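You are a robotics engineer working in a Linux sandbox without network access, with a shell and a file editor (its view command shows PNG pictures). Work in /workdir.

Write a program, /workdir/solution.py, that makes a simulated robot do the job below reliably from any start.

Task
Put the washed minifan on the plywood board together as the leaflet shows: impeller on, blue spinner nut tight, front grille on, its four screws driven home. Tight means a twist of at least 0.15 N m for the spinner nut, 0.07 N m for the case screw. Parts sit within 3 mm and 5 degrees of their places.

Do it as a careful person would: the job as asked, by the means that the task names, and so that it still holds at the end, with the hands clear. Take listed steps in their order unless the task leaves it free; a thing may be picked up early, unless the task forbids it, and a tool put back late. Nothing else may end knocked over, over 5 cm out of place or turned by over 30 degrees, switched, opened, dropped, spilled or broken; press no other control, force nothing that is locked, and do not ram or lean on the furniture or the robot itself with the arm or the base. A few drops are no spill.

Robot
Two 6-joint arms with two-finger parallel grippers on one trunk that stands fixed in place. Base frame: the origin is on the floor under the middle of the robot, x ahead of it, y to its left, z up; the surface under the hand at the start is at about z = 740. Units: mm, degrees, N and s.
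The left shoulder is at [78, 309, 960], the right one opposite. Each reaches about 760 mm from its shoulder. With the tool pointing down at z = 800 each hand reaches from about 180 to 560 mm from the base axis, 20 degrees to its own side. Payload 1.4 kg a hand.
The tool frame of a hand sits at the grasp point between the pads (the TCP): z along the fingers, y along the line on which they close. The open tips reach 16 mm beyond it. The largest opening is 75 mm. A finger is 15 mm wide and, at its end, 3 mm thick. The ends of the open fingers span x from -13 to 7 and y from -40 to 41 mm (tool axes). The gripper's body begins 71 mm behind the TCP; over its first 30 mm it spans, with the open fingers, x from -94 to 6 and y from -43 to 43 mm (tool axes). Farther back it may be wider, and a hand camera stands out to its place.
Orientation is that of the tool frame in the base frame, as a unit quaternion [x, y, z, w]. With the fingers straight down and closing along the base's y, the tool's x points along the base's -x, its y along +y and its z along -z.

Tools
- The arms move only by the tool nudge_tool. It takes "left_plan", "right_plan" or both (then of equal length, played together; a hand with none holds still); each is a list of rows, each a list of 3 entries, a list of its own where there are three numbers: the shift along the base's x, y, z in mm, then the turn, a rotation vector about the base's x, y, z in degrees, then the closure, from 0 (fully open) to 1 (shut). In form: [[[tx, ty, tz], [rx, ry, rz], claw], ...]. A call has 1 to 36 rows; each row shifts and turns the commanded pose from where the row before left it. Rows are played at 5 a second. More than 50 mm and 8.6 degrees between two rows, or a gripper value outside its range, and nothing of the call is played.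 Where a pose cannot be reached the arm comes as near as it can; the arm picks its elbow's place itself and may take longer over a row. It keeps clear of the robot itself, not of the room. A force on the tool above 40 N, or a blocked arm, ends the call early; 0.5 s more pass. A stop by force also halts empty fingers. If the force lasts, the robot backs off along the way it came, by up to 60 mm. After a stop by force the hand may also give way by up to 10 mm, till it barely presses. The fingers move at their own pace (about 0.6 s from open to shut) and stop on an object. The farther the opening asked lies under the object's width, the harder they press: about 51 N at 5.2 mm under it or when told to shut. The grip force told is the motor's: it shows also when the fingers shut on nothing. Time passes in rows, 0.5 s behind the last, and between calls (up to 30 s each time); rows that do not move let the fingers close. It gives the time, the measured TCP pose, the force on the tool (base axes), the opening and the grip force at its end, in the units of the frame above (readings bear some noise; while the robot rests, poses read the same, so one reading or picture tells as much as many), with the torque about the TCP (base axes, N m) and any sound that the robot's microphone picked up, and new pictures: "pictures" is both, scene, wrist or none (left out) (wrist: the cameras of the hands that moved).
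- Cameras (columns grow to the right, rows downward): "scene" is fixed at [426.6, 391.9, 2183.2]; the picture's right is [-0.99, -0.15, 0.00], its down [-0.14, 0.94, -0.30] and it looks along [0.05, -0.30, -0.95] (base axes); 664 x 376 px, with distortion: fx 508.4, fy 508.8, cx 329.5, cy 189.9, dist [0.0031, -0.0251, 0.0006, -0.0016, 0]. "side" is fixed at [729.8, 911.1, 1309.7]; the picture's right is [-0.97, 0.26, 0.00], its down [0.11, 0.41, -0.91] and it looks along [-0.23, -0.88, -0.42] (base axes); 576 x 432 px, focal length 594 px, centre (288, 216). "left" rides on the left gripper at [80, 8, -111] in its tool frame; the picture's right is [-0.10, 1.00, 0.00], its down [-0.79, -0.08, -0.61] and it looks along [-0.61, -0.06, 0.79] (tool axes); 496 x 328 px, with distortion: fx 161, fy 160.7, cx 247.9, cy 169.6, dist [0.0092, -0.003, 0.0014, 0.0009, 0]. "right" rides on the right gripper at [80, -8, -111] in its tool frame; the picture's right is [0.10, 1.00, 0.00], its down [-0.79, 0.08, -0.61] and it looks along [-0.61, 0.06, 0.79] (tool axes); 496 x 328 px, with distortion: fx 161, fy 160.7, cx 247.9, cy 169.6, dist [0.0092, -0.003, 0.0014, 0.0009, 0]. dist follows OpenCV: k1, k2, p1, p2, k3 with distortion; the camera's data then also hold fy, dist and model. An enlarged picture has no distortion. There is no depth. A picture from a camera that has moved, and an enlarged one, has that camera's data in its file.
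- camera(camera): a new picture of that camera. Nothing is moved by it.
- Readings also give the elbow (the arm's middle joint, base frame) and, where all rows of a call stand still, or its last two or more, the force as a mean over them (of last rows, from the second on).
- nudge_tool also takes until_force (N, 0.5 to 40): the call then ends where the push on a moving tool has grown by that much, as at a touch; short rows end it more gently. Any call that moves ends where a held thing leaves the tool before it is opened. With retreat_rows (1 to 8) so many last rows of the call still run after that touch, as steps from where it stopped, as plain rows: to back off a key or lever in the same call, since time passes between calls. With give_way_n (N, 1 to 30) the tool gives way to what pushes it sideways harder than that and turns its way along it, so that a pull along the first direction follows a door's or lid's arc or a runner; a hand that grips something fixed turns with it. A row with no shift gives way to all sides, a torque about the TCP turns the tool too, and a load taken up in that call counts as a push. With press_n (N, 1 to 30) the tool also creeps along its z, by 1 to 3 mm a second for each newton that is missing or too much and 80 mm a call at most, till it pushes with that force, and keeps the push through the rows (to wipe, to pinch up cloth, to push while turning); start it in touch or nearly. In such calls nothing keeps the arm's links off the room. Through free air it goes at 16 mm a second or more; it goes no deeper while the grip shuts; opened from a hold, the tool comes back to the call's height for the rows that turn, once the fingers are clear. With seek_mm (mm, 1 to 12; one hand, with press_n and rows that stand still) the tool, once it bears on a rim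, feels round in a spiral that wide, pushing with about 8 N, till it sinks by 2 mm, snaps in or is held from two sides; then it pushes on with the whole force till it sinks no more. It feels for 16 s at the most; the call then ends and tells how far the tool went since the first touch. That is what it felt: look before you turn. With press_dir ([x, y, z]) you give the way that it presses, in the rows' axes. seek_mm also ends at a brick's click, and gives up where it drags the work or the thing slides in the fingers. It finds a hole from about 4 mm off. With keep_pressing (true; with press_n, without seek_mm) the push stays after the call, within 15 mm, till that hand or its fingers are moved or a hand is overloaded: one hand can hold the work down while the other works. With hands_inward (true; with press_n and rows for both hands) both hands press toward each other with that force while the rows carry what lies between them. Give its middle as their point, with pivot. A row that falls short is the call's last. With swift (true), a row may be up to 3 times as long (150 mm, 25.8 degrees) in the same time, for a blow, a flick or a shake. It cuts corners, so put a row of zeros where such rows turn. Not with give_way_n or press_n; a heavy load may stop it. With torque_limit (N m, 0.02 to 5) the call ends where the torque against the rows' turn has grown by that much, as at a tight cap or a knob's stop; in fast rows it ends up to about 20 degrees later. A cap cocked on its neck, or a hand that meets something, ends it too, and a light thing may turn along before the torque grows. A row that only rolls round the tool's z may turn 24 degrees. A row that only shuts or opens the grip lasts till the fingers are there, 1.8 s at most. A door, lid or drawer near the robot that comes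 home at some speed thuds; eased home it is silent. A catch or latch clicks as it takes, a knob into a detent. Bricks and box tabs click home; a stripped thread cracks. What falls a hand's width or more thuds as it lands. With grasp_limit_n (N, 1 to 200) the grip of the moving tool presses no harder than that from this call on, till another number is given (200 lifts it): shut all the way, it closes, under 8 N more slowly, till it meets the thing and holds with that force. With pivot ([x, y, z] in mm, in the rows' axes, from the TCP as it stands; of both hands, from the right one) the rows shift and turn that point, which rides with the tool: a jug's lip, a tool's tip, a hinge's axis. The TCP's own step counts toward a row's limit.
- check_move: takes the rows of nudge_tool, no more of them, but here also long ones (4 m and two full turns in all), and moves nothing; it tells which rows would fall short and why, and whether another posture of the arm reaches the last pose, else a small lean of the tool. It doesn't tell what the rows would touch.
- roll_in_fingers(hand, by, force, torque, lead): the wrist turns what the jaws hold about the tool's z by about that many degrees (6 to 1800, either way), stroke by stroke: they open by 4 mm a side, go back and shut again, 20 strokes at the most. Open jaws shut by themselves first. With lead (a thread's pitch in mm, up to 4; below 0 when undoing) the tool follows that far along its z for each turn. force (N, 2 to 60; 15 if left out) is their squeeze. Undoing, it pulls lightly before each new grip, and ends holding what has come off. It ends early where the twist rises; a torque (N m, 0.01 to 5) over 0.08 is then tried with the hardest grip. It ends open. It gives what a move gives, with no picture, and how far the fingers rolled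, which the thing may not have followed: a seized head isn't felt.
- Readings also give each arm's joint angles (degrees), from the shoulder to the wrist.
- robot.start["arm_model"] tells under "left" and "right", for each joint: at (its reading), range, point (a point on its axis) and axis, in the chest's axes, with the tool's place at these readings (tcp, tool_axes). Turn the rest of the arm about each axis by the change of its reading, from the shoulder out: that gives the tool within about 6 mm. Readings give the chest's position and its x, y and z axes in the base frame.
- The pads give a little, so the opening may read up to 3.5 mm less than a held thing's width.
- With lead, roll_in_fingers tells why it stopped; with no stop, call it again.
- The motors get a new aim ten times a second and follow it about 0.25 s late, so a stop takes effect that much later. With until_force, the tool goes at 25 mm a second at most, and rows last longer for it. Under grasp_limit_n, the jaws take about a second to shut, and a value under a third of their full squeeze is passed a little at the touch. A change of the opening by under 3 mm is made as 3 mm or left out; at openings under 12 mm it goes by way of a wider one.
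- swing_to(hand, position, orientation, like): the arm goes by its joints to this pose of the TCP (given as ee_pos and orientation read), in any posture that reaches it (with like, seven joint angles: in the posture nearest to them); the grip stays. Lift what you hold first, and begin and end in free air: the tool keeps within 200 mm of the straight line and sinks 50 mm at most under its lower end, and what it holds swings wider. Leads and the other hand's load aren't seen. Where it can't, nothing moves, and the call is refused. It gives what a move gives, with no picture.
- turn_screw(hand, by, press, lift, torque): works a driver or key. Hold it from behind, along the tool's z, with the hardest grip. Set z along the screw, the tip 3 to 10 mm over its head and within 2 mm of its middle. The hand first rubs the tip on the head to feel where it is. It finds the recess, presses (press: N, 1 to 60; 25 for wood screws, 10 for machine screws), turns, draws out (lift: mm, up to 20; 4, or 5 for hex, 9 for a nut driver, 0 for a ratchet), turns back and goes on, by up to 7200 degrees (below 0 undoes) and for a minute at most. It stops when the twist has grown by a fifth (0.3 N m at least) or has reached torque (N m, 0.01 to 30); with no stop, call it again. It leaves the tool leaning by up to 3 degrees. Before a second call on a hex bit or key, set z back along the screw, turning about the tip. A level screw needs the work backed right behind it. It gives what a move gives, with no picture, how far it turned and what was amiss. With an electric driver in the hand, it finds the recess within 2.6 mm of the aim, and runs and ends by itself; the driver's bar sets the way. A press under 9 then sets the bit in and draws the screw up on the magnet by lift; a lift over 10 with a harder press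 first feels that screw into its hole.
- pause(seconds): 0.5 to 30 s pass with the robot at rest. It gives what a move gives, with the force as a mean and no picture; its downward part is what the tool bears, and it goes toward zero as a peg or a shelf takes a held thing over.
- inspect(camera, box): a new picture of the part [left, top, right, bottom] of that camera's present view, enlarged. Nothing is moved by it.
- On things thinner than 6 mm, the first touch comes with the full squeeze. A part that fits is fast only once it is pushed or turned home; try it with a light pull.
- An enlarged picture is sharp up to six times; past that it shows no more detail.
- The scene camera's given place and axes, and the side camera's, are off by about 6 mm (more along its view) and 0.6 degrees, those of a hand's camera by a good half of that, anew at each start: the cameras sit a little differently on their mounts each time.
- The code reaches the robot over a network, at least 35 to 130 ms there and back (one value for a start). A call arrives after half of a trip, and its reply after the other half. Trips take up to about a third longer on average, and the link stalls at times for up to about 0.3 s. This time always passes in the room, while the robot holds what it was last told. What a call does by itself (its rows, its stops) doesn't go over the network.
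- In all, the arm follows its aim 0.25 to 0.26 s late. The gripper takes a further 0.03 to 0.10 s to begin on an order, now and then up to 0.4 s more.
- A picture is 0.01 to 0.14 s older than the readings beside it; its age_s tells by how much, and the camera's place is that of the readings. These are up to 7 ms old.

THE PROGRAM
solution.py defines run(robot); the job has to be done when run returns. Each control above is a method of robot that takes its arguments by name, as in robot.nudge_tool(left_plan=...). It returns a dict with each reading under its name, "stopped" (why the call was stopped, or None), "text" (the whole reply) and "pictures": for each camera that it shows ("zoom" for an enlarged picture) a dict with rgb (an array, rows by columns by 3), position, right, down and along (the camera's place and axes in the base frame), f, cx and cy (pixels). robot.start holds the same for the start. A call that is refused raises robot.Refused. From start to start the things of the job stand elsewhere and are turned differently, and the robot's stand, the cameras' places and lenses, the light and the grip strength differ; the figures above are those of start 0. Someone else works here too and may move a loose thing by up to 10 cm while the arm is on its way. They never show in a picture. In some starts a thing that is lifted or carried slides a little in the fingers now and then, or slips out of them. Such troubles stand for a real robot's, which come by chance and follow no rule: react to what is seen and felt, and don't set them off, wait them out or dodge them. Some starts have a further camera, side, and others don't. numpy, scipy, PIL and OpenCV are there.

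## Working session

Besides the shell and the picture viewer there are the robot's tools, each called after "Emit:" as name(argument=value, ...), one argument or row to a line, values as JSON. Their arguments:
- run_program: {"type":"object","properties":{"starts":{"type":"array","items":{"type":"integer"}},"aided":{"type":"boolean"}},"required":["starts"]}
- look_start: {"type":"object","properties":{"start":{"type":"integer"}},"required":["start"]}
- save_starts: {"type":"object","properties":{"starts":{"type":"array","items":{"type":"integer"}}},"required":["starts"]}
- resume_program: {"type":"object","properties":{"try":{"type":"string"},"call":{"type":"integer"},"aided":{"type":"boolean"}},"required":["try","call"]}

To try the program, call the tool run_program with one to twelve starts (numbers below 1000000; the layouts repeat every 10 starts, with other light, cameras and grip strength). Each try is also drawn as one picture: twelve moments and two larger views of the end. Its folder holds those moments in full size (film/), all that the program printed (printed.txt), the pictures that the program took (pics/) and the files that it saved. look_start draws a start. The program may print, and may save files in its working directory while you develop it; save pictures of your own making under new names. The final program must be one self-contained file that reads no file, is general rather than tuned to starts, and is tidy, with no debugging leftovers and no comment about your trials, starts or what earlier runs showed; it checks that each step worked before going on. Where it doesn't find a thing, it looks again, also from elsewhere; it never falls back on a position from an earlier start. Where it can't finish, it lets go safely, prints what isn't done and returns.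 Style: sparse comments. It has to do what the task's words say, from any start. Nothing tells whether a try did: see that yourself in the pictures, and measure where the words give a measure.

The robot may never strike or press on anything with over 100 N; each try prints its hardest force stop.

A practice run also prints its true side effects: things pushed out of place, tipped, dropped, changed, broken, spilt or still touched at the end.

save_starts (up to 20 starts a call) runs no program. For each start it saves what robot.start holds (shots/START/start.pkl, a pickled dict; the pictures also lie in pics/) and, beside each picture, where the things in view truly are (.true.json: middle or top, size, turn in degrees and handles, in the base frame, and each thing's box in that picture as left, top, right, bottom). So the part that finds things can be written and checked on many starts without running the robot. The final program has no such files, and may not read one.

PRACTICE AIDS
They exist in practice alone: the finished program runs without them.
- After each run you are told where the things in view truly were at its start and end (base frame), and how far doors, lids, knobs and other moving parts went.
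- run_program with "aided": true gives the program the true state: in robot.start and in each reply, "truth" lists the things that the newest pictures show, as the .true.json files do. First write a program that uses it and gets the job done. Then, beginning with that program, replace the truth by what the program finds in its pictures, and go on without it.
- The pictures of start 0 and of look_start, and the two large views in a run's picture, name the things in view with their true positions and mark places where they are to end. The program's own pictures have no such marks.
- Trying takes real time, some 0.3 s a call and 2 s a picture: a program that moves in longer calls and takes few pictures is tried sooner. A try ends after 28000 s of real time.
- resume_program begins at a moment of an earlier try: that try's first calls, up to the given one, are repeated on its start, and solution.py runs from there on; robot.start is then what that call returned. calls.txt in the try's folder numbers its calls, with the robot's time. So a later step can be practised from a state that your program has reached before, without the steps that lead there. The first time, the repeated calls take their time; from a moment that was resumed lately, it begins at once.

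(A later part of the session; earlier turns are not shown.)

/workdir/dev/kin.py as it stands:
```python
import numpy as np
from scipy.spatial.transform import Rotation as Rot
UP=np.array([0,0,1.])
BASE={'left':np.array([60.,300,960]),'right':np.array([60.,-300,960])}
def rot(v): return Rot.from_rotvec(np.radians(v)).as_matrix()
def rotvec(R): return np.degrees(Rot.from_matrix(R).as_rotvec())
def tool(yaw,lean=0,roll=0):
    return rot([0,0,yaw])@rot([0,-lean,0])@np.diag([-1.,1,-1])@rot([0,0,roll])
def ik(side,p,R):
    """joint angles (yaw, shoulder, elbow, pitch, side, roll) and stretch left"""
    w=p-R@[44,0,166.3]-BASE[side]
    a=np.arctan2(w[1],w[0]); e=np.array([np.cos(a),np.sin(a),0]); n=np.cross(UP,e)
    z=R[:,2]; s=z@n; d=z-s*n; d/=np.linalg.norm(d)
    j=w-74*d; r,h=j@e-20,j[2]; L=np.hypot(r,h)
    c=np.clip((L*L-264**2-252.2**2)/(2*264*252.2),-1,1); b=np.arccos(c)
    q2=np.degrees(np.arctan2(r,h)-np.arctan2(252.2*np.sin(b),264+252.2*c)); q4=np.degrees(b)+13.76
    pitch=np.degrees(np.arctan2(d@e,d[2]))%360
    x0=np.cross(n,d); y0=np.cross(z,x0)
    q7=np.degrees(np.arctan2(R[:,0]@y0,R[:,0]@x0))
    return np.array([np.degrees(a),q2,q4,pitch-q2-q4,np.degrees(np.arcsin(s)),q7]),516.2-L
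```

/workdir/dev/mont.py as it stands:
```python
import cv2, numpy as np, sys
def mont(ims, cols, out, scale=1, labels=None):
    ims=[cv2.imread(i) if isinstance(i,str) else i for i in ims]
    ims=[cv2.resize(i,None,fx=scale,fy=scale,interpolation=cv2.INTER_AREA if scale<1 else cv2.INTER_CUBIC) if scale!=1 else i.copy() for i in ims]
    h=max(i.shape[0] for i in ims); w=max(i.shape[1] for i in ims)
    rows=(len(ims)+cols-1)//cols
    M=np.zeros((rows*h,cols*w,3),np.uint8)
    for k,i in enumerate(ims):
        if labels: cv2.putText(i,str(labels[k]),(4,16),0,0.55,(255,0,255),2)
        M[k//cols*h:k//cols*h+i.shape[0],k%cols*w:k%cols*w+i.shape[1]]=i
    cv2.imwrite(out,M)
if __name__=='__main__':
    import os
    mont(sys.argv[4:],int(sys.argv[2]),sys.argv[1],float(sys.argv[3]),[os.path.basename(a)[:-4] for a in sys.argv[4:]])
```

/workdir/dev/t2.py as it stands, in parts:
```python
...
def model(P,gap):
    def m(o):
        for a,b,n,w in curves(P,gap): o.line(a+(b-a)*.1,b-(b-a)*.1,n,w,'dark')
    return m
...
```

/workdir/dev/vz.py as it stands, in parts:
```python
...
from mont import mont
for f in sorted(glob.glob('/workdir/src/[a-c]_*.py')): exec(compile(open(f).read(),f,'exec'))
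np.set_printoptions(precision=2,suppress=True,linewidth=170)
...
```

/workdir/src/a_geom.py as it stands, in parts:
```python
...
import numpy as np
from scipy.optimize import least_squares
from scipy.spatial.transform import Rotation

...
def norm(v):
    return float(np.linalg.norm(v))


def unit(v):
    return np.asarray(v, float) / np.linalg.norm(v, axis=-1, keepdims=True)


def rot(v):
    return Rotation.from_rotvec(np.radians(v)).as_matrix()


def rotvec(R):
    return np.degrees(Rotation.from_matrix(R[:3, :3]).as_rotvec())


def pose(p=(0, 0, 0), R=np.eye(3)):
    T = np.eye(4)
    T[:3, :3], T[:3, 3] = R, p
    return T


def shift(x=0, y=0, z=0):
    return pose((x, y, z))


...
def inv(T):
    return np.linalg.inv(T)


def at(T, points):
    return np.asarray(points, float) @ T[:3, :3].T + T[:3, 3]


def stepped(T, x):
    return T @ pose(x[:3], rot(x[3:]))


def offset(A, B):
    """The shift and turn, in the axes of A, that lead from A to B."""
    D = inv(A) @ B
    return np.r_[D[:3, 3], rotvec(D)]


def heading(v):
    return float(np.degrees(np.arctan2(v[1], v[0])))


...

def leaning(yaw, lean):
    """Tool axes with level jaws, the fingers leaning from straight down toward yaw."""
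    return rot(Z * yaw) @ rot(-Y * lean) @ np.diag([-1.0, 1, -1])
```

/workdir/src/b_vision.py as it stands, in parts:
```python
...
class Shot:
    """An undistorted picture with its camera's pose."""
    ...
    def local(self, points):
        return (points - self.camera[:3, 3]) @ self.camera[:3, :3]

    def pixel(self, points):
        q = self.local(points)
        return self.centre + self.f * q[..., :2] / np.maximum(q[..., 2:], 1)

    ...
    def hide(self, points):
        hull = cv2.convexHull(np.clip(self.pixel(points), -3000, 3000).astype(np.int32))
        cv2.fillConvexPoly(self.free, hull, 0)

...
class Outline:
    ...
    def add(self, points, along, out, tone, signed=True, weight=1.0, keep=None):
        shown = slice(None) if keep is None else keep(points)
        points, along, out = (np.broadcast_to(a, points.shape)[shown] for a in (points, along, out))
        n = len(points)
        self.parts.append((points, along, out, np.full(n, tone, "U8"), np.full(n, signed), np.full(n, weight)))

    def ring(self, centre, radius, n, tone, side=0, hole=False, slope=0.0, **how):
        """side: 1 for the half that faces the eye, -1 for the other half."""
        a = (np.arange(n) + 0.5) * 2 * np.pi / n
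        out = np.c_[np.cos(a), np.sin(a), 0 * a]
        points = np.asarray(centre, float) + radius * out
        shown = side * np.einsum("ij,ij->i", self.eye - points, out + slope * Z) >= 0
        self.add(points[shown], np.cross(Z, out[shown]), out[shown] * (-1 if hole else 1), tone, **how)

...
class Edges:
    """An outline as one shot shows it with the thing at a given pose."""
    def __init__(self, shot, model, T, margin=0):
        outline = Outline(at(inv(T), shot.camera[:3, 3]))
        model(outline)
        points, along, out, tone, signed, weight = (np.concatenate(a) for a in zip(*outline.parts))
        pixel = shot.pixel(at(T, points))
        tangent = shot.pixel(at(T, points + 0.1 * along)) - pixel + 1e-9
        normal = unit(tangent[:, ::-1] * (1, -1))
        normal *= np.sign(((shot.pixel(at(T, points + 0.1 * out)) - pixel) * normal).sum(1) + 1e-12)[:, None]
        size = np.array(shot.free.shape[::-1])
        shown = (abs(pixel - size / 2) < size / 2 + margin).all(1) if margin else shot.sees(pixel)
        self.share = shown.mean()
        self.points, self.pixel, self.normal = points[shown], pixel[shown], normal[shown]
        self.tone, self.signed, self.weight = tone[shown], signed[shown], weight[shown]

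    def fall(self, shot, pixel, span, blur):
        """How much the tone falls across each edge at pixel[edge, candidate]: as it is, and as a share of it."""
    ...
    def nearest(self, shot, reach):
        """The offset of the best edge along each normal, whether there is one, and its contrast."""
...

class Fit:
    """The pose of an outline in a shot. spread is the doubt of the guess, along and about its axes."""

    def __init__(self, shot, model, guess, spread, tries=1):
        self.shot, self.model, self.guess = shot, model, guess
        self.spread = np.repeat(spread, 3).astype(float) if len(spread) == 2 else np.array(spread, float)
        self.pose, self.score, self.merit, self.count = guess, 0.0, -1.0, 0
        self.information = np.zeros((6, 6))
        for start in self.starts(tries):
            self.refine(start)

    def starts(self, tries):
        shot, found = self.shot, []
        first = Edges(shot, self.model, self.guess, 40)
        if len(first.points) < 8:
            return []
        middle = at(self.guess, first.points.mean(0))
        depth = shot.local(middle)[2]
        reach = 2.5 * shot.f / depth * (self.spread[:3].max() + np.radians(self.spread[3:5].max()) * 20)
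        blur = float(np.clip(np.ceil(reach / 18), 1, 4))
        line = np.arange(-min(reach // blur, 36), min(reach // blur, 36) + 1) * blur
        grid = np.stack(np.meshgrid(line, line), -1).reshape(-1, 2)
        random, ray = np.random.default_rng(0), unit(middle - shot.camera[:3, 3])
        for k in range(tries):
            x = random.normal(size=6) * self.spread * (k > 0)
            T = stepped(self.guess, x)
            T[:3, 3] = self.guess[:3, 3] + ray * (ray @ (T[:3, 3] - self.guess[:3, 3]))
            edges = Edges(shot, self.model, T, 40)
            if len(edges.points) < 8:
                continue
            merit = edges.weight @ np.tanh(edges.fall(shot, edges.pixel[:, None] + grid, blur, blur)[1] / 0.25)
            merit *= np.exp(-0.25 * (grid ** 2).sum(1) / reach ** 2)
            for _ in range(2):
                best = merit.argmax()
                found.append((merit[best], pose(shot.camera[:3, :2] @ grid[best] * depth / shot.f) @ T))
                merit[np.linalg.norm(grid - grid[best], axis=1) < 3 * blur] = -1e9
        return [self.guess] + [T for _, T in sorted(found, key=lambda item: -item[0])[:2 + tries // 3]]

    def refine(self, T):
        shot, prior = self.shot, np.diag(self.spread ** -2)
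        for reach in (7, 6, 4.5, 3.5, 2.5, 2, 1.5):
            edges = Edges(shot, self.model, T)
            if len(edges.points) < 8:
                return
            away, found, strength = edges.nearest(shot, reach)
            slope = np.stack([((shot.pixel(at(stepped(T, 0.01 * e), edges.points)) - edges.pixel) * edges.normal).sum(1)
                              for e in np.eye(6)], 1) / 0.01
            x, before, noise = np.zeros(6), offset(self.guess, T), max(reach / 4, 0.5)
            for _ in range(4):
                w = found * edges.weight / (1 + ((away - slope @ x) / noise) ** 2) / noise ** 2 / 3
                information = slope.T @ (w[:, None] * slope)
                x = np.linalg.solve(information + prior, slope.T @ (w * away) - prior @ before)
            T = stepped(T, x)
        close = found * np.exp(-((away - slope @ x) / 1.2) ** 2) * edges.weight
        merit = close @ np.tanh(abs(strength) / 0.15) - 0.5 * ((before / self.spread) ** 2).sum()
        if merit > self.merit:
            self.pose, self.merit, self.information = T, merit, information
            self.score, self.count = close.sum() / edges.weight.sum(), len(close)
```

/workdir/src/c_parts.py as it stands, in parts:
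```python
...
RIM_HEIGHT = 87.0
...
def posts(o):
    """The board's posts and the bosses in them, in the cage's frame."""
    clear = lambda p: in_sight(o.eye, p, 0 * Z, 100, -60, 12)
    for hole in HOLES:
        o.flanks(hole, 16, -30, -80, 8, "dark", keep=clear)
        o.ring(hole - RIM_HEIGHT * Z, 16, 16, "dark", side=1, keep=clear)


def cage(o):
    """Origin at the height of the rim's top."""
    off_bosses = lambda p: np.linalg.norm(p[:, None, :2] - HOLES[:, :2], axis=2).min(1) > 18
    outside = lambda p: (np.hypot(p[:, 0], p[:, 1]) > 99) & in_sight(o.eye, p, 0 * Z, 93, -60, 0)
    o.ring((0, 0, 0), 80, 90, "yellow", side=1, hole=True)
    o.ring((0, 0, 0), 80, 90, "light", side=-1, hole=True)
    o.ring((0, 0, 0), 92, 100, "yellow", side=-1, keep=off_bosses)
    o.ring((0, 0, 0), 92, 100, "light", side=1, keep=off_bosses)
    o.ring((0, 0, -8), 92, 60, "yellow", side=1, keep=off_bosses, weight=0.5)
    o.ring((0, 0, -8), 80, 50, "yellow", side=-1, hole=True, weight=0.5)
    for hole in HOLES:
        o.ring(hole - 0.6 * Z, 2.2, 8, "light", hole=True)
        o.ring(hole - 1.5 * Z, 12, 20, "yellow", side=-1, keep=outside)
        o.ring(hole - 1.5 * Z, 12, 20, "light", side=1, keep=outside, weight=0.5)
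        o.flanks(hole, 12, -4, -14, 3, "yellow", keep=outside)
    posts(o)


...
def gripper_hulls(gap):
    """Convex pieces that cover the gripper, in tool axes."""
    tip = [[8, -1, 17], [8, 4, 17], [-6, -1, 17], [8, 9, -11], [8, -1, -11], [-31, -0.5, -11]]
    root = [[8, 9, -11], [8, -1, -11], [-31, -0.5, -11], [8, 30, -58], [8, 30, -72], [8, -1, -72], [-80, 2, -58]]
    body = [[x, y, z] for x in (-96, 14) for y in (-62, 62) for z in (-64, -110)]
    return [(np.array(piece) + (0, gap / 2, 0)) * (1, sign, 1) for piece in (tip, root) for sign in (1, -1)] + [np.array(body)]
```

```bash
cd /workdir; python3 - <<'EOF'
s=open('src/c_parts.py').read()
s=s.replace('''        o.ring(hole - RIM_HEIGHT * Z, 16, 16, "dark", side=1, keep=clear)''','''        o.ring(hole - 85 * Z, 16, 16, "dark", side=1, keep=clear, weight=0.5)''')
s=s.replace('o.ring((0, 0, -8), 92, 60','o.ring((0, 0, -8), 91, 60')
open('src/c_parts.py','w').write(s)
EOF
cat > dev/t4.py <<'EOF'
exec(open('/workdir/dev/vz.py').read())
o=pickle.load(open('shots/7/start.pkl','rb')); am=o['arm_model']['right']; print(am)
EOF
python3 dev/t4.py; cat > dev/t4.py <<'EOF'
exec(open('/workdir/dev/vz.py').read())
G,out=pickle.load(open('v/fit4.pkl','rb'))
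for d,T,sc,I,n,H in out:
    print(round(sc,2),offset(G,T),np.array(d['q']))
EOF
python3 dev/t4.py
```

```text
{'at': [12.65, 8.71, 0.0, 90.11, 81.42, 89.83, 12.53], 'range': [[-148.0, 173.0], [-88.0, 118.0], [0.0, 0.0], [2.0, 175.0], [-88.0, 88.0], [2.0, 178.0], [-118.0, 118.0]], 'point': [[60.0, -300.0, -40.9], [79.5, -295.6, 0.0], [79.5, -295.6, 0.0], [118.5, -286.8, 261.0], [363.7, -231.8, 282.7], [402.0, -223.3, 208.5], [363.3, -231.8, 173.4]], 'axis': [[0.0, 0.0, 1.0], [-0.219, 0.9757, 0.0], [0.0, 0.0, 0.0], [-0.219, 0.9757, 0.0], [-0.219, 0.9757, 0.0], [-0.9757, -0.219, 0.0042], [-0.0048, 0.0019, -1.0]], 'slides': [False, False, False, False, False, False, False], 'tcp': [318.6, -231.7, 42.6], 'tool_axes': [[-1.0, -0.0021, 0.0048], [-0.0021, 1.0, 0.0019], [-0.0048, 0.0019, -1.0]]}
0.26 [-5.79 -8.54 -3.28 -0.36  1.57 -0.19] [ 29.8  -0.9   0.  115.1  15.9  90.1   0.4]
0.28 [ 3.07  3.79 12.44 -2.05 -0.08  1.31] [ 41.9  12.3   0.   96.5  41.8 132.7  50.4]
0.28 [-0.4  -0.7   1.54  0.68  0.04 -1.28] [ 37.2   2.4   0.  110.6  21.9 114.5  22.4]
0.24 [-9.84 -6.04 -5.47  0.93  1.69 -1.84] [ 29.7  -0.8   0.  114.9  16.2  90.    0.2]
0.24 [-19.42  -4.97   0.22   0.77   1.11   0.58] [ 22.6   2.3   0.  110.6  21.7  66.  -21.8]
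0.84 [  6.93  -1.88 -33.06  -1.    -4.34   1.55] [ 17.7  12.    0.   96.9  41.5  47.5 -49.9]
0.28 [-20.17   1.53 -35.71  -2.91  -3.68  -0.58] [ 22.4   2.4   0.  110.6  21.9  65.3 -22.3]
0.25 [-7.59 -7.24 -4.07 -0.04  1.98 -1.62] [ 29.6  -0.9   0.  115.   16.   89.6  -0.1]
0.28 [-1.53 -0.91  0.51  0.65  0.86  0.66] [ 36.9   2.1   0.  110.9  21.2 113.6  21.7]
0.27 [ 1.96  5.26 11.77 -1.89  0.06  0.86] [ 41.9  12.2   0.   96.7  41.7 132.5  50. ]
0.84 [ 30.03   7.88 -19.18   0.41  -7.36   1.92] [ 38.5  47.8   0.   44.   56.5 131.1  47.2]
0.56 [ 18.45  16.18 -27.68   0.34  -7.43  -5.69] [ 34.9  33.5   0.   70.8  29.8 112.9  20.7]
0.41 [ 11.91  15.37 -23.61  -5.23  -5.95   1.49] [29.8 29.9  0.  77.6 22.5 90.1  0.4]
0.87 [ 11.04   8.36 -26.57  -0.01  -5.26   1.61] [ 24.7  33.6   0.   70.6  29.9  67.6 -20.1]
0.85 [ 16.47  -2.34 -15.83  -0.35  -4.1    1.84] [ 21.1  47.2   0.   45.   55.6  49.7 -46.1]
0.4 [ 11.08  14.47 -24.85  -4.58  -5.79   1.81] [29.7 30.1  0.  77.  23.  89.6 -0.2]
0.83 [ 29.39   6.46 -18.84   0.22  -7.29   2.02] [ 38.4  48.    0.   43.6  56.8 130.6  46.5]
0.79 [ 12.56  -1.6  -28.35  -1.3   -6.36   2.6 ] [ 29.9  38.7   0.   69.9  61.6 101.7  49.3]
0.83 [  9.46   0.86 -28.84  -0.9   -6.1    2.48] [29.8 37.1  0.  72.7 55.3 90.1  0.1]
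0.82 [  7.94  -1.28 -25.76  -0.91  -5.47   2.65] [ 29.8  38.8   0.   69.6  61.9  79.  -48.9]
0.83 [  9.35   1.4  -27.6   -0.8   -5.99   2.39] [29.8 37.2  0.  72.5 55.4 90.   0. ]
0.8 [ 12.66  -0.78 -28.29  -1.2   -6.36   2.57] [ 29.9  38.8   0.   69.5  61.9 101.3  49. ]
```

```bash
cd /workdir; cat > dev/t4.py <<'EOF'
exec(open('/workdir/dev/vz.py').read())
am=pickle.load(open('shots/7/start.pkl','rb'))['arm_model']['right']
J=[0,1,3,4,5,6]
def chain(q):
    T=shift(0,0,960); out=[]
    for j in J:
        p,a=np.array(am['point'][j]),unit(am['axis'][j]); out.append((at(T,p),T[:3,:3]@a))
        T=T@pose(p)@pose(R=rot(a*(q[j]-am['at'][j])))@pose(-p)
    return out,T@pose(am['tcp'],Rotation.from_matrix(np.array(am['tool_axes']).T).as_matrix())
def torques(q):
    ch,T=chain(q); P=[c[0] for c in ch]
    masses=[(1.4,(P[1]+P[2])/2,1),(1.0,(P[2]+P[3])/2,2),(.45,P[4],3),(.4,P[5],4),(.8,at(T,[-25,0,-90]),5)]
    return np.array([sum(m*np.cross(c-p,-Z*9.81e-3)@a for m,c,k in masses if k>=i) for i,(p,a) in enumerate(ch)])
def err(q,d):
    E=np.eye(4)
    for (p,a),x in zip(chain(q)[0],d): E=E@pose(p)@pose(R=rot(a*x))@pose(-p)
    return E
for st in [7,0,4,13]:
    G,out=pickle.load(open(f'v/fit{st}.pkl','rb')); prev=None; rows=[]
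    for k,(d,T,sc,I,n,H) in enumerate(out):
        q=np.array(d['q']); dirn=np.zeros(6) if prev is None else np.clip((q-prev)[J]/3,-1,1); prev=q
        if sc>.6: rows.append((k,q,T,H,torques(q),dirn))
    for name,use in [('offsets',(1,0,0,0)),('+sag',(1,1,0,0)),('+sag+cam',(1,1,1,0)),('+sag+cam+dir',(1,1,1,1))]:
        sig=np.r_[2,2,2,.1,.1,1,np.full(6,2.),np.array([1e-3,.3,.3,1,1,1])*use[1]+1e-6,np.r_[.5,.5,.5,.3,.3,.3]*use[2]+1e-6,np.full(6,.3)*use[3]+1e-6]
        def res(z,raw=False):
            x=z*sig; W=stepped(G,x[:6]); r=[]
            for k,q,T,H,tau,dirn in rows:
                true=err(q,x[6:12]+x[12:18]*tau+x[24:30]*dirn)@stepped(H,x[18:24])
                r.append(offset(W,true@inv(H)@T))
            r=np.array(r)
            return r if raw else np.r_[(r/[.4,.4,.4,.1,.1,.1]).ravel(),z]
        z=least_squares(res,np.zeros(30)).x; x=z*sig
        print(st,name,'rms',res(z,True).std(0))
        if use[3] or use[1]==0: print('     G',x[:6],'off',x[6:12],'sag',x[12:18],'\n     cam',x[18:24],'dir',x[24:])
EOF
python3 dev/t4.py
```

```text
7 offsets rms [0.87 0.68 0.79 0.12 0.1  0.13]
     G [-8.34 10.28 -5.92 -0.26  0.08  0.32] off [ 1.27  0.46 -0.24 -3.1   2.07  0.09] sag [ 0.  0. -0.  0.  0.  0.] 
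     cam [-0.  0.  0.  0. -0. -0.] dir [-0. -0. -0. -0.  0. -0.]
7 +sag rms [0.81 0.66 0.43 0.1  0.1  0.12]
7 +sag+cam rms [0.76 0.63 0.37 0.06 0.08 0.12]
7 +sag+cam+dir rms [0.46 0.42 0.33 0.07 0.08 0.1 ]
     G [-6.3   7.89 -3.33 -0.18  0.12  0.38] off [ 1.2  -0.56  0.45 -2.9   2.03  0.12] sag [-0.    0.05 -0.08  0.28  0.52  0.01] 
     cam [ 0.54  0.34 -0.88 -0.05 -0.31 -0.11] dir [-0.09 -0.02  0.   -0.   -0.01 -0.01]
0 offsets rms [0.6  1.05 0.73 0.13 0.07 0.14]
     G [-4.06  1.1  -5.57 -0.61 -0.02 -0.18] off [-0.07  0.29  0.33 -1.21 -1.16 -5.63] sag [ 0.  0.  0. -0.  0. -0.] 
     cam [-0. -0.  0. -0. -0. -0.] dir [-0.  0.  0. -0.  0. -0.]
0 +sag rms [0.4  1.06 0.36 0.13 0.07 0.14]
0 +sag+cam rms [0.34 1.02 0.33 0.08 0.05 0.14]
0 +sag+cam+dir rms [0.22 0.57 0.26 0.1  0.04 0.11]
     G [-2.69  0.69 -3.7  -0.57  0.13 -0.19] off [-0.13 -0.16  0.25 -1.14 -1.22 -5.49] sag [-0.    0.02  0.02  0.16  0.31  0.02] 
     cam [ 0.29  0.15 -1.16  0.06 -0.27 -0.17] dir [-0.08 -0.04 -0.02 -0.01  0.04  0.02]
4 offsets rms [1.07 1.57 2.42 0.22 0.15 0.14]
     G [-19.18   5.6  -22.54  -0.05   0.42   0.91] off [  0.43  -0.64   5.83 -11.49  -0.36   2.34] sag [0. 0. 0. 0. 0. 0.] 
     cam [ 0. -0. -0.  0. -0. -0.] dir [-0.  0. -0.  0. -0.  0.]
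4 +sag rms [0.64 1.43 1.29 0.21 0.2  0.17]
4 +sag+cam rms [0.64 1.3  1.15 0.15 0.22 0.15]
4 +sag+cam+dir rms [0.71 1.3  1.07 0.14 0.21 0.15]
     G [ -7.14   2.29 -12.26   0.17   0.26   0.8 ] off [  0.54  -6.63   9.24 -10.94   0.01   2.53] sag [ 0.    0.27 -0.15  0.11  0.05 -0.04] 
     cam [ 0.56  0.69 -1.66 -0.01 -0.11 -0.12] dir [-0.02  0.12  0.1   0.05 -0.01 -0.06]
13 offsets rms [1.   1.09 0.79 0.12 0.15 0.13]
     G [-3.1   2.74 -6.86 -0.63  0.52 -1.05] off [-1.28  0.78  0.47  0.24 -2.63  1.95] sag [ 0.  0.  0.  0. -0.  0.] 
     cam [ 0.  0. -0.  0. -0.  0.] dir [-0. -0.  0. -0.  0.  0.]
13 +sag rms [1.03 0.89 0.54 0.12 0.15 0.13]
13 +sag+cam rms [0.87 0.81 0.28 0.08 0.07 0.13]
13 +sag+cam+dir rms [0.39 0.43 0.21 0.11 0.07 0.08]
     G [-1.32  0.68 -3.38 -0.56  0.56 -1.22] off [-1.33  0.02  0.9   0.45 -2.74  2.12] sag [ 0.    0.03 -0.06  0.33  0.53  0.02] 
     cam [ 0.    0.62 -1.42  0.2  -0.36 -0.11] dir [-0.1  -0.03  0.    0.02 -0.    0.01]
```

```bash
cd /workdir; ls shots/0 shots/0/pics; python3 - <<'EOF'
import sys; sys.path.insert(0,'dev')
from mont import mont
import pickle
ims=[];lab=[]
for k in range(12):
    o=pickle.load(open(f'shots/{k}/start.pkl','rb')); ims.append(o['pictures']['scene']['rgb'][...,::-1]); lab.append(f"{k} {'side' in o['pictures']}")
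mont(ims,4,'v/a.png',.6,lab)
EOF
```

```text
shots/0:
pics
start.pkl

shots/0/pics:
000_left.json
000_left.png
000_left.true.json
000_right.json
000_right.png
000_right.true.json
000_scene.json
000_scene.png
000_scene.true.json
000_side.json
000_side.png
000_side.true.json
```

View /workdir/v/a.png

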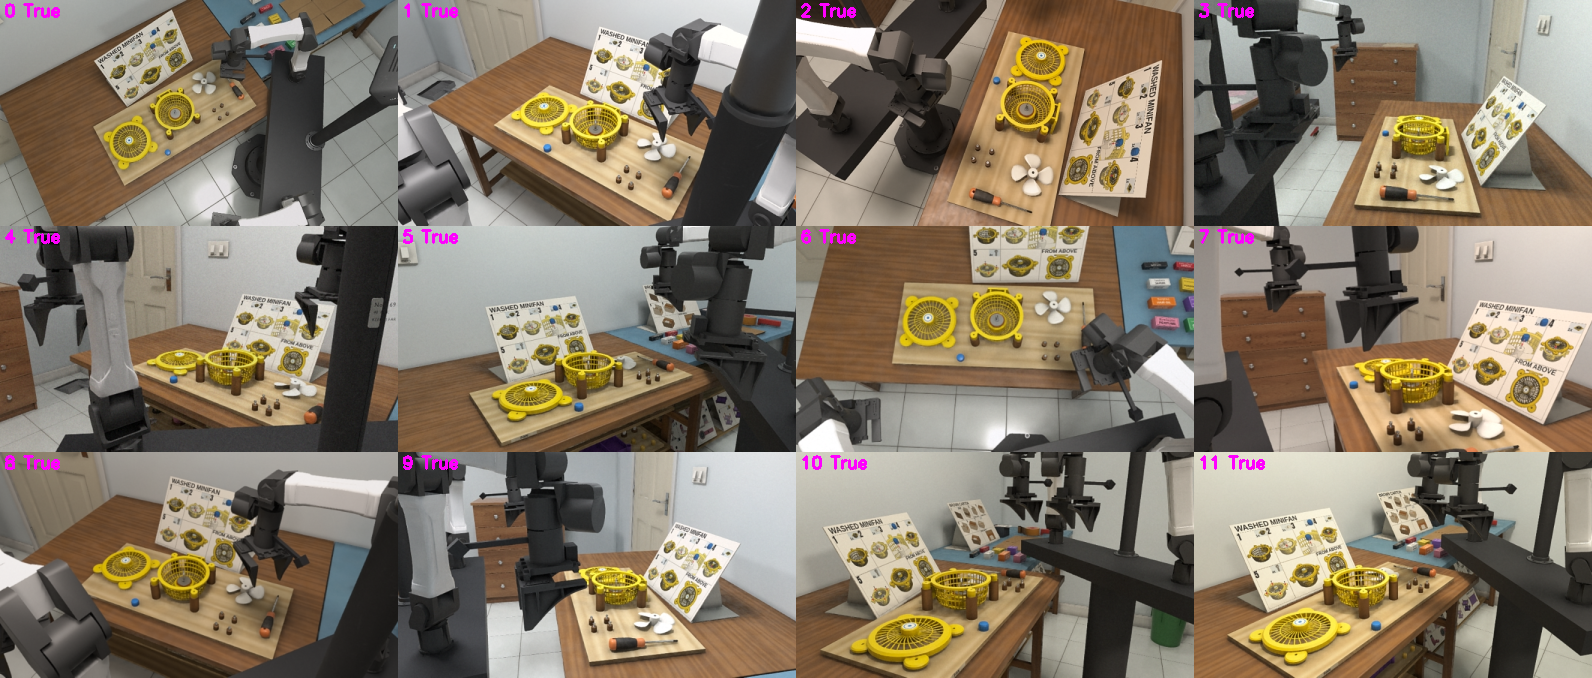

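```bash
cd /workdir; cat > dev/t5.py <<'EOF'
import sys,pickle,json; sys.path.insert(0,'dev')
from kin import *
np.set_printoptions(precision=1,suppress=True,linewidth=170)
for k in range(0,20,3):
    o=pickle.load(open(f'shots/{k}/start.pkl','rb')); t=json.load(open(f'shots/{k}/pics/000_scene.true.json')); t=t if isinstance(t,list) else t.get('things',t)
    print(k,o['chest position'],o['arm_model']['left']['point'][0],o['left_ee_pos'],o['right_ee_pos'],[x['centre'][2] for x in t if 'board' in x['name']])
def ok(D,z,lean,sw):
    for s in np.linspace(-sw,sw,5):
        q,m=ik('right',BASE['right']*[1,1,0]+[D,0,z],tool(s,lean))
        if m<4 or abs(q[3])>84 or abs(q[5])>112 or q[2]>170 or abs(q[4])>80: return False
    return True
for L in (110,130):
  for lean in (30,40,50,55,60,65,70,80,90):
    r=[D for D in range(200,800,2) if ok(D,865+L,lean,52)]
    a=np.radians(lean); print(L,lean,(r[0],r[-1]) if r else None,'tip dir %.1f'%np.degrees(np.arctan2(L*np.sin(a)-79,L*np.cos(a)+112)))
EOF
python3 dev/t5.py; python3 - <<'EOF'
import pickle
o=pickle.load(open('/workdir/shots/0/start.pkl','rb')); print(o.keys())
EOF
```

```text
0 [0.0, 0.1, 959.9] [60.0, 300.0, -40.9] [280.0, 431.3, 1000.6] [329.9, -216.7, 1002.3] [780.0]
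3 [0.1, 0.1, 960.1] [60.0, 300.0, -40.9] [255.6, 470.4, 1002.2] [265.5, -453.3, 1001.0] []
6 [-0.1, 0.1, 960.0] [60.0, 300.0, -40.9] [275.0, 440.0, 1000.8] [280.1, -180.2, 1002.5] []
9 [0.0, -0.0, 960.0] [60.0, 300.0, -40.9] [279.1, 433.5, 1002.1] [237.8, -485.5, 1003.0] []
12 [0.0, -0.0, 959.8] [60.0, 300.0, -40.9] [254.9, 97.5, 1026.0] [283.8, -175.4, 1002.6] [780.0]
15 [-0.1, 0.0, 960.1] [60.0, 300.0, -40.9] [264.8, 68.9, 1002.7] [324.7, -225.8, 1002.5] [780.0]
18 [0.0, 0.3, 960.0] [60.0, 300.0, -40.9] [270.3, 452.5, 1001.2] [293.2, -160.1, 1002.4] [780.0]
110 30 (200, 514) tip dir -6.6
110 40 (200, 544) tip dir -2.4
110 50 (200, 574) tip dir 1.7
110 55 (200, 590) tip dir 3.6
110 60 (200, 606) tip dir 5.6
110 65 (200, 622) tip dir 7.4
110 70 (200, 638) tip dir 9.2
110 80 (288, 670) tip dir 12.6
110 90 (350, 690) tip dir 15.5
130 30 (200, 502) tip dir -3.6
130 40 (200, 532) tip dir 1.2
130 50 (200, 564) tip dir 6.0
130 55 (200, 580) tip dir 8.4
130 60 (200, 598) tip dir 10.7
130 65 (200, 614) tip dir 13.1
130 70 (200, 632) tip dir 15.4
130 80 (234, 664) tip dir 20.0
130 90 (350, 686) tip dir 24.5
dict_keys(['stopped', 'text', 'time', 'left_ee_pos', 'left_orientation', 'left_ft_force', 'left_moment', 'left_finger_gap', 'left_grasp_force', 'left_joint angles', 'left_elbow', 'right_ee_pos', 'right_orientation', 'right_ft_force', 'right_moment', 'right_finger_gap', 'right_grasp_force', 'right_joint angles', 'right_elbow', 'chest position', 'chest axes', 'pictures', 'arm_model'])
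```

```bash
cd /workdir; python3 - <<'EOF'
s=open('src/a_geom.py').read()
s=s.replace("from scipy.optimize import least_squares\n","")
s=s.replace("    return Rotation.from_rotvec(np.radians(v)).as_matrix()","    return cv2.Rodrigues(np.radians(np.asarray(v, float)))[0]")
s=s.replace('''def leaning(''','''def slopes(function, n, step=0.01):
    """The Jacobian of a function of n numbers, at zero."""
    zero = function(np.zeros(n))
    return np.stack([(function(step * e) - zero) / step for e in np.eye(n)], -1)


def spread(*deviations):
    """A pose's covariance from deviations along and about its axes: two numbers, or six."""
    return np.diag(np.repeat(deviations, 6 // len(deviations)) ** 2.0)


def leaning(''')
open('src/a_geom.py','w').write(s)
s=open('src/b_vision.py').read()
a=s.index('class Fit:')
s=s[:a]+'''class Fit:
    """The pose of an outline in a shot, from a guess and its covariance. score is the share of edges found."""

    def __init__(self, shot, model, guess, doubt, tries=4):
        self.shot, self.model, self.guess, self.doubt = shot, model, guess, doubt
        self.pose, self.score, self.merit, self.count = guess, 0.0, -np.inf, 0
        self.information = np.zeros((6, 6))
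        for start in self.starts(tries):
            self.refine(start)

    def starts(self, tries):
        """Draws poses from the covariance and slides each over the picture."""
        shot, found = self.shot, []
        first = Edges(shot, self.model, self.guess, 40)
        if len(first.points) < 8:
            return []
        middle = first.points.mean(0)
        slope = slopes(lambda x: shot.pixel(at(stepped(self.guess, x), middle)), 6)
        scatter = slope @ self.doubt @ slope.T + 0.5 * np.eye(2)
        gain = self.doubt @ slope.T @ np.linalg.inv(scatter)
        reach = 3 * np.sqrt(scatter.diagonal().max())
        blur = float(np.clip(np.ceil(reach / 20), 1, 3))
        line = np.arange(-min(reach // blur, 45), min(reach // blur, 45) + 1) * blur
        grid = np.stack(np.meshgrid(line, line), -1).reshape(-1, 2)
        far = (grid @ np.linalg.inv(scatter) * grid).sum(1)
        grid, far = grid[far < 10], far[far < 10]
        draws = np.random.default_rng(0).multivariate_normal(np.zeros(6), self.doubt, tries)
        draws[0] = 0
        for x in draws - draws @ slope.T @ gain.T:
            edges = Edges(shot, self.model, stepped(self.guess, x), 40)
            if len(edges.points) < 8:
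                continue
            contrast = edges.fall(shot, edges.pixel[:, None] + grid, blur, blur)[1]
            merit = edges.weight @ np.tanh(contrast / 0.25) * np.exp(-far / 40)
            for _ in range(2):
                best = merit.argmax()
                found.append((merit[best], stepped(self.guess, x + gain @ grid[best])))
                merit[np.linalg.norm(grid - grid[best], axis=1) < 3 * blur] = -1e9
        return [self.guess] + [T for _, T in sorted(found, key=lambda item: -item[0])[:2 + tries // 3]]

    def refine(self, T):
        shot, prior = self.shot, np.linalg.inv(self.doubt)
        for reach in (7, 6, 4.5, 3.5, 2.5, 2, 1.5):
            edges = Edges(shot, self.model, T)
            if len(edges.points) < 8:
                return
            away, found, contrast = edges.nearest(shot, reach)
            slope = slopes(lambda x: (shot.pixel(at(stepped(T, x), edges.points)) * edges.normal).sum(1), 6)
            x, noise = np.zeros(6), max(reach / 4, 0.5)
            before, link = offset(self.guess, T), slopes(lambda x: offset(self.guess, stepped(T, x)), 6)
            for _ in range(4):
                w = found * edges.weight / (1 + ((away - slope @ x) / noise) ** 2) / noise ** 2 / 3
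                information = slope.T @ (w[:, None] * slope)
                x = np.linalg.solve(information + link.T @ prior @ link, slope.T @ (w * away) - link.T @ prior @ before)
            T = stepped(T, x)
        close = found * np.exp(-((away - slope @ x) / 1.2) ** 2) * edges.weight
        merit = close @ np.tanh(abs(contrast) / 0.15) - 0.5 * before @ prior @ before
        if merit > self.merit:
            self.pose, self.merit, self.information = T, merit, information
            self.score, self.count = close.sum() / edges.weight.sum(), len(close)
'''
s=s.replace("        self.share = shown.mean()\n","")
open('src/b_vision.py','w').write(s)
EOF
cat > src/d_arm.py <<'EOF'


# ---------------------------------------------------------------- the arms
# Joints: turn, shoulder, elbow, wrist pitch, wrist side, roll.

SHOULDER, UPPER_ARM, FOREARM, WRIST, ELBOW_KINK = 20.0, 264.0, 252.2, 74.0, 13.76
WRIST_TO_TCP = np.array([44, 0, 166.3])
LOWEST = np.array([-148, -88, 2, -88, -88, -118])
HIGHEST = np.array([148, 118, 175, 88, 88, 118])


class Failed(Exception):
    pass


def forward(base, q):
    turn = rot(Z * q[0])
    upper, fore, wrist = (turn @ rot(Y * a) for a in (q[1], q[1] + q[2] - ELBOW_KINK, q[1] + q[2] + q[3]))
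    R = wrist @ rot(-X * q[4]) @ rot(Z * q[5])
    links = SHOULDER * turn[:, 0] + UPPER_ARM * upper[:, 2] + FOREARM * fore[:, 2] + WRIST * wrist[:, 2]
    return pose(base + links + R @ WRIST_TO_TCP, R)


def inverse(base, T):
    w = at(T, -WRIST_TO_TCP) - base
    turn = heading(w)
    w, R = w @ rot(Z * turn), rot(-Z * turn) @ T[:3, :3]
    pitch = heading((R[2, 2], R[0, 2])) % 360
    side = np.degrees(np.arcsin(R[1, 2]))
    r, _, h = w - WRIST * rot(Y * pitch)[:, 2] - SHOULDER * X
    bend = np.arccos(np.clip((r * r + h * h - UPPER_ARM ** 2 - FOREARM ** 2) / (2 * UPPER_ARM * FOREARM), -1, 1))
    shoulder = heading((h, r)) - heading((UPPER_ARM + FOREARM * np.cos(bend), FOREARM * np.sin(bend)))
    elbow = np.degrees(bend) + ELBOW_KINK
    roll = heading(rot(X * side) @ rot(-Y * pitch) @ R[:, 0])
    return np.array([turn, shoulder, elbow, pitch - shoulder - elbow, side, roll])


class Hand:
    """An arm with its gripper and camera.

    The joints' readings are off by some degrees. Each sight of the cage refines these offsets and the
    board's pose (the cage's frame, x toward the screwdriver), and all poses here are corrected by them.
    """

    def __init__(self, robot, side):
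        self.robot, self.side = robot, side
        start = robot.start
        self.base = np.add(start["chest position"], start["arm_model"][side]["point"][0] * (X + Y))
        self.bias, self.board, self.claw = np.zeros(6), np.eye(4), 0.0
        self.doubt = np.diag(np.array([1.5, 1.5, 1.5, 4, 3, 4, 300, 300, 5, 0.2, 0.2, 90]) ** 2)
        self.take(start)
        self.aim = self.reading
        self.wide = Shot(start["pictures"][side])
        self.mount = inv(self.reading) @ self.wide.camera

    def take(self, reply):
        self.reply = reply
        R = Rotation.from_quat(reply[self.side + "_orientation"]).as_matrix()
        self.reading = pose(reply[self.side + "_ee_pos"], R)
        self.joints = inverse(self.base, self.reading)
        self.gap = reply[self.side + "_finger_gap"]
        self.force = np.array(reply[self.side + "_ft_force"])

    @property
    def pose(self):
        return forward(self.base, self.joints + self.bias)

    def room(self, T):
        """The degrees that the nearest joint has left at this pose; a straight elbow counts as a limit."""
        q = inverse(self.base, T) - self.bias
        stretch = min(q[2], q[2] + self.bias[2]) - ELBOW_KINK - 8
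        return min((q - LOWEST).min(), (HIGHEST - q).min(), stretch)

    def toward(self, point):
        return heading(np.asarray(point) - self.base)

    def move(self, *goals, claw=None, pace=(30, 7), rest=0, **how):
        """Goes through the poses in straight lines. Returns why it was stopped, or None."""
        self.claw = self.claw if claw is None else float(np.clip(claw, 0, 1))
        rows = []
        for goal in goals:
            aim = forward(self.base, inverse(self.base, goal) - self.bias)
            way, turn = aim[:3, 3] - self.aim[:3, 3], rotvec(aim @ inv(self.aim))
            n = int(max(np.ceil(norm(way) / pace[0]), np.ceil(norm(turn) / pace[1]), 1))
            rows += n * [[(way / n).tolist(), (turn / n).tolist(), self.claw]]
            self.aim = aim
        rows += rest * [[[0, 0, 0], [0, 0, 0], self.claw]]
        for first in range(0, len(rows), 36):
            self.take(self.robot.nudge_tool(**{self.side + "_plan": rows[first:first + 36]}, **how))
            if self.reply["stopped"]:
                self.aim = self.reading
                return self.reply["stopped"]
        return None

    def shot(self, point=None, radius=0.0):
        """A picture of a ball round the point, or of the whole view, with the gripper masked."""
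        self.wide.camera = self.pose @ self.mount
        size = np.array(self.wide.free.shape[::-1])
        middle, half = size / 2, size / 2
        if point is not None:
            depth = max(self.wide.local(point)[2], 30)
            half = size * np.clip(self.wide.f * radius * norm(self.wide.local(point)) / depth ** 2 / size[1], 1 / 12, 0.5)
            middle = np.clip(self.wide.pixel(point), half, size - half)
        box = [int(round(a)) for a in np.r_[middle - half, middle + half]]
        shot = Shot(self.robot.inspect(camera=self.side, box=box)["pictures"]["zoom"], self.wide.camera)
        for hull in gripper_hulls(self.gap):
            shot.hide(at(self.pose, hull))
        return shot

    def viewpoint(self, point, distance, lean, yaw=None, off_axis=16):
        """The pose from which the camera sees the point in front of the fingers."""
        R = leaning(self.toward(point) if yaw is None else yaw, lean)
        return pose(point - R @ (self.mount[:3, 3] + distance * rot(-Y * off_axis)[:, 2]), R)

    def seen_with(self, x, T):
        """Where T on the board would show if the offsets and the board's pose were off by x."""
        true = forward(self.base, self.joints + self.bias + x[:6])
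        return self.pose @ inv(true) @ stepped(self.board, x[6:]) @ inv(self.board) @ T

    def doubt_of(self, T):
        slope = slopes(lambda x: offset(T, self.seen_with(x, T)), 12)
        return slope @ self.doubt @ slope.T + spread(1.5, 0.3)

    def learn(self, seen, information):
        """Takes in a sight of the board's frame."""
        noise = np.linalg.inv(information + 1e-4 * np.eye(6)) + spread(0.8, 0.15)
        misfit = lambda x: offset(seen, self.seen_with(x, self.board))
        x = np.zeros(12)
        for _ in range(3):
            slope = slopes(lambda dx: misfit(x + dx), 12)
            gain = self.doubt @ slope.T @ np.linalg.inv(slope @ self.doubt @ slope.T + noise)
            x = gain @ (slope @ x - misfit(x))
        self.bias, self.board = self.bias + x[:6], stepped(self.board, x[6:])
        self.doubt = self.doubt - gain @ slope @ self.doubt + np.diag(6 * [0.03 ** 2] + 6 * [0])
        self.doubt = (self.doubt + self.doubt.T) / 2

    def expect_board(self, board, shifted, turned):
        """Forgets where on the table the board lies, but for this guess."""
        self.board = board
        for k, deviation in ((6, shifted), (7, shifted), (11, turned)):
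            self.doubt[k], self.doubt[:, k] = 0, 0
            self.doubt[k, k] = deviation ** 2

    def find_camera(self):
        """Corrects the camera's place on the hand by the open fingers, seen against a light ground."""
        fit = Fit(self.bare_shot(), open_fingers, self.pose, spread(3, 0.3), 8)
        if fit.score > 0.75:
            self.mount = inv(fit.pose) @ self.pose @ self.mount
        return fit.score > 0.75

    def bare_shot(self):
        shot = self.shot(at(self.pose, (0, 0, 0)), 38)
        shot.free[:] = 1
        return shot
EOF
cat > dev/hooks.py <<'EOF'


# ======== development only
import pickle, time, sys
np.set_printoptions(precision=2, suppress=True, linewidth=190)
_log = None; _n = [0]; _t0 = time.time()
def log(*a):
    global _log
    _log = _log or open('log.txt', 'w')
    print(*a, file=_log, flush=True)
class Spy:
    def __init__(s, r): s.r = r; s.n = 0; s.last = r.start
    def __getattr__(s, k):
        f = getattr(s.r, k)
        if not callable(f) or k == 'Refused': return f
        def g(**kw):
            o = f(**kw); s.n += 1; s.last = o; return o
        return g
def truth(o):
    th = {}
    for t in o.get('truth', []): th.setdefault(t['name'], []).append(t)
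    return th
_move = Hand.move
def _lmove(s, *a, **k):
    r = _move(s, *a, **k); o = s.reply; b = inv(s.board) @ s.pose
    log('#%d %s t%.1f %s at' % (s.robot.n, sys._getframe(1).f_code.co_name, o['time'], s.side[0]), b[:3, 3], 'err', s.reading[:3, 3] - s.aim[:3, 3], rotvec(s.reading @ inv(s.aim)),
        'F', s.force, 'M', o[s.side + '_moment'], 'gap', s.gap, o[s.side + '_grasp_force'], r or '', *[l for l in o['text'].split('\n') if 'sound' in l or 'hear' in l])
    return r
Hand.move = _lmove
_fit = Fit.__init__
def _lfit(s, shot, model, guess, doubt, tries=4):
    t = time.time(); _fit(s, shot, model, guess, doubt, tries); _n[0] += 1
    name = 'f%03d_%s' % (_n[0], model.__name__.strip('<>'))
    log('   ', name, 'score %.2f n %d' % (s.score, s.count), 'off', offset(guess, s.pose), '%.1fs' % (time.time() - t))
    pickle.dump(dict(rgb=cv2.imencode('.png', shot.rgb.astype(np.uint8))[1], free=cv2.imencode('.png', shot.free)[1], f=shot.f, centre=shot.centre, camera=shot.camera, guess=guess, doubt=doubt, tries=tries,
                     pose=s.pose, score=s.score, model=model.__name__, pixel=Edges(shot, model, s.pose).pixel), open(name + '.pkl', 'wb'))
Fit.__init__ = _lfit
def keep(shot, name):
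    pickle.dump(dict(rgb=cv2.imencode('.png', shot.rgb.astype(np.uint8))[1], free=cv2.imencode('.png', shot.free)[1], f=shot.f, centre=shot.centre, camera=shot.camera), open(name + '.pkl', 'wb'))
EOF
cat > dev/mk.sh <<'EOF'
#!/bin/bash
cd /workdir; cat src/*.py dev/hooks.py "$@" > solution.py; python3 -m py_compile solution.py
EOF
sed -i "s/src\/\[a-c\]_\*.py/src\/*.py/" dev/vz.py
cat >> dev/vz.py <<'EOF'
def load(f):
    d=pickle.load(open(f,'rb')); s=Shot(dict(rgb=cv2.imdecode(d['rgb'],1),f=d['f'],cx=d['centre'][0],cy=d['centre'][1]),d['camera']); s.free=cv2.imdecode(d['free'],0); return s,d
def picture(f,s=1,gamma=.8,dots=True):
    shot,d=load(f); im=np.ascontiguousarray((255*(shot.rgb[...,::-1]/255)**gamma).astype(np.uint8))
    im=cv2.resize(im,None,fx=s,fy=s,interpolation=cv2.INTER_CUBIC if s>=1 else cv2.INTER_AREA)
    if dots:
        for u,v in (d.get('pixel',np.zeros((0,2)))+.5)*s-.5: cv2.circle(im,(int(u*16),int(v*16)),12,(255,0,255),-1,cv2.LINE_AA,4)
    cv2.putText(im,f.split('start')[-1][:-4]+' %.2f'%d.get('score',0),(4,14),0,.45,(255,255,0),1,cv2.LINE_AA)
    return im
EOF
cat > dev/pv.py <<'EOF'
exec(open('/workdir/dev/vz.py').read())
cols,s=int(sys.argv[1]),float(sys.argv[2]); mont([picture(f,s,dots=not os.environ.get('RAW')) for f in sys.argv[3:]],cols,'/workdir/v/a.png')
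EOF
cat > dev/e6.py <<'EOF'
def run(robot):
    robot=Spy(robot); R,L=Hand(robot,'right'),Hand(robot,'left'); th=truth(robot.start)
    im=th['fan impeller'][0]; B=pose(im['centre'],rot(Z*im['yaw']))@shift(-210,-74,0); B[2,3]=841; pickle.dump(B,open('B.pk','wb'))
    for h in (L,R):
        yaw=h.toward((600,0,0)); P=pose(h.base+rot(Z*yaw)@[300,0,90],leaning(yaw,30))
        h.move(P,rest=1); keep(h.shot(),'survey_'+h.side)
        h.board=B.copy(); h.expect_board(B,15,3)
        c=B[:3,3]
        for k,(dist,lean,dy) in enumerate([(300,25,0),(260,10,0),(260,40,-35),(260,40,35)]):
            V=h.viewpoint(c,dist,lean,h.toward(c)+dy); log('room',h.room(V))
            if h.room(V)<0: continue
            h.move(V,rest=1)
            if k==1: h.find_camera()
            F=Fit(h.shot(c,170 if k==0 else 135),cage,h.board,h.doubt_of(h.board),30 if k==0 else 6)
            if F.score>.5: h.learn(F.pose,F.information)
            log('bias',h.bias,'board',offset(B,h.board),np.sqrt(h.doubt.diagonal()))
        if h is L:
            yaw=40; h.move(P,pose(h.base+rot(Z*yaw)@[260,0,60],leaning(yaw,0)))
    if abs(robot.start['pictures']['scene']['position'][2]-2183.2)<1:
        h=R; P=pose(h.base+rot(Z*20)@[480,0,-20],leaning(20,30)); h.move(P,rest=2)
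        for ax in (X,Y,Z):
            for d in [.5,1,1.5,2,2.5,3,2.5,2,1.5,1,.5,0]:
                h.move(pose(ax*d)@P)
        for k in range(4): h.move(rest=3)
        for x in (300,260,220,180):
          for z in (770,):
            for y in (-300,-150):
                T=pose((x,y,z),leaning(h.toward((x,y,z)),0)); d=T[:3,3]-h.aim[:3,3]; w=rotvec(T@inv(h.aim))
                o=robot.check_move(right_plan=[[[0,0,80],[0,0,0],0],[[d[0],d[1],0],w.tolist(),0],[[0,0,d[2]-80],[0,0,0],0]]); log(x,y,z,o['text'][:400])
EOF
dev/mk.sh dev/e6.py
```

```text
(no output)
```

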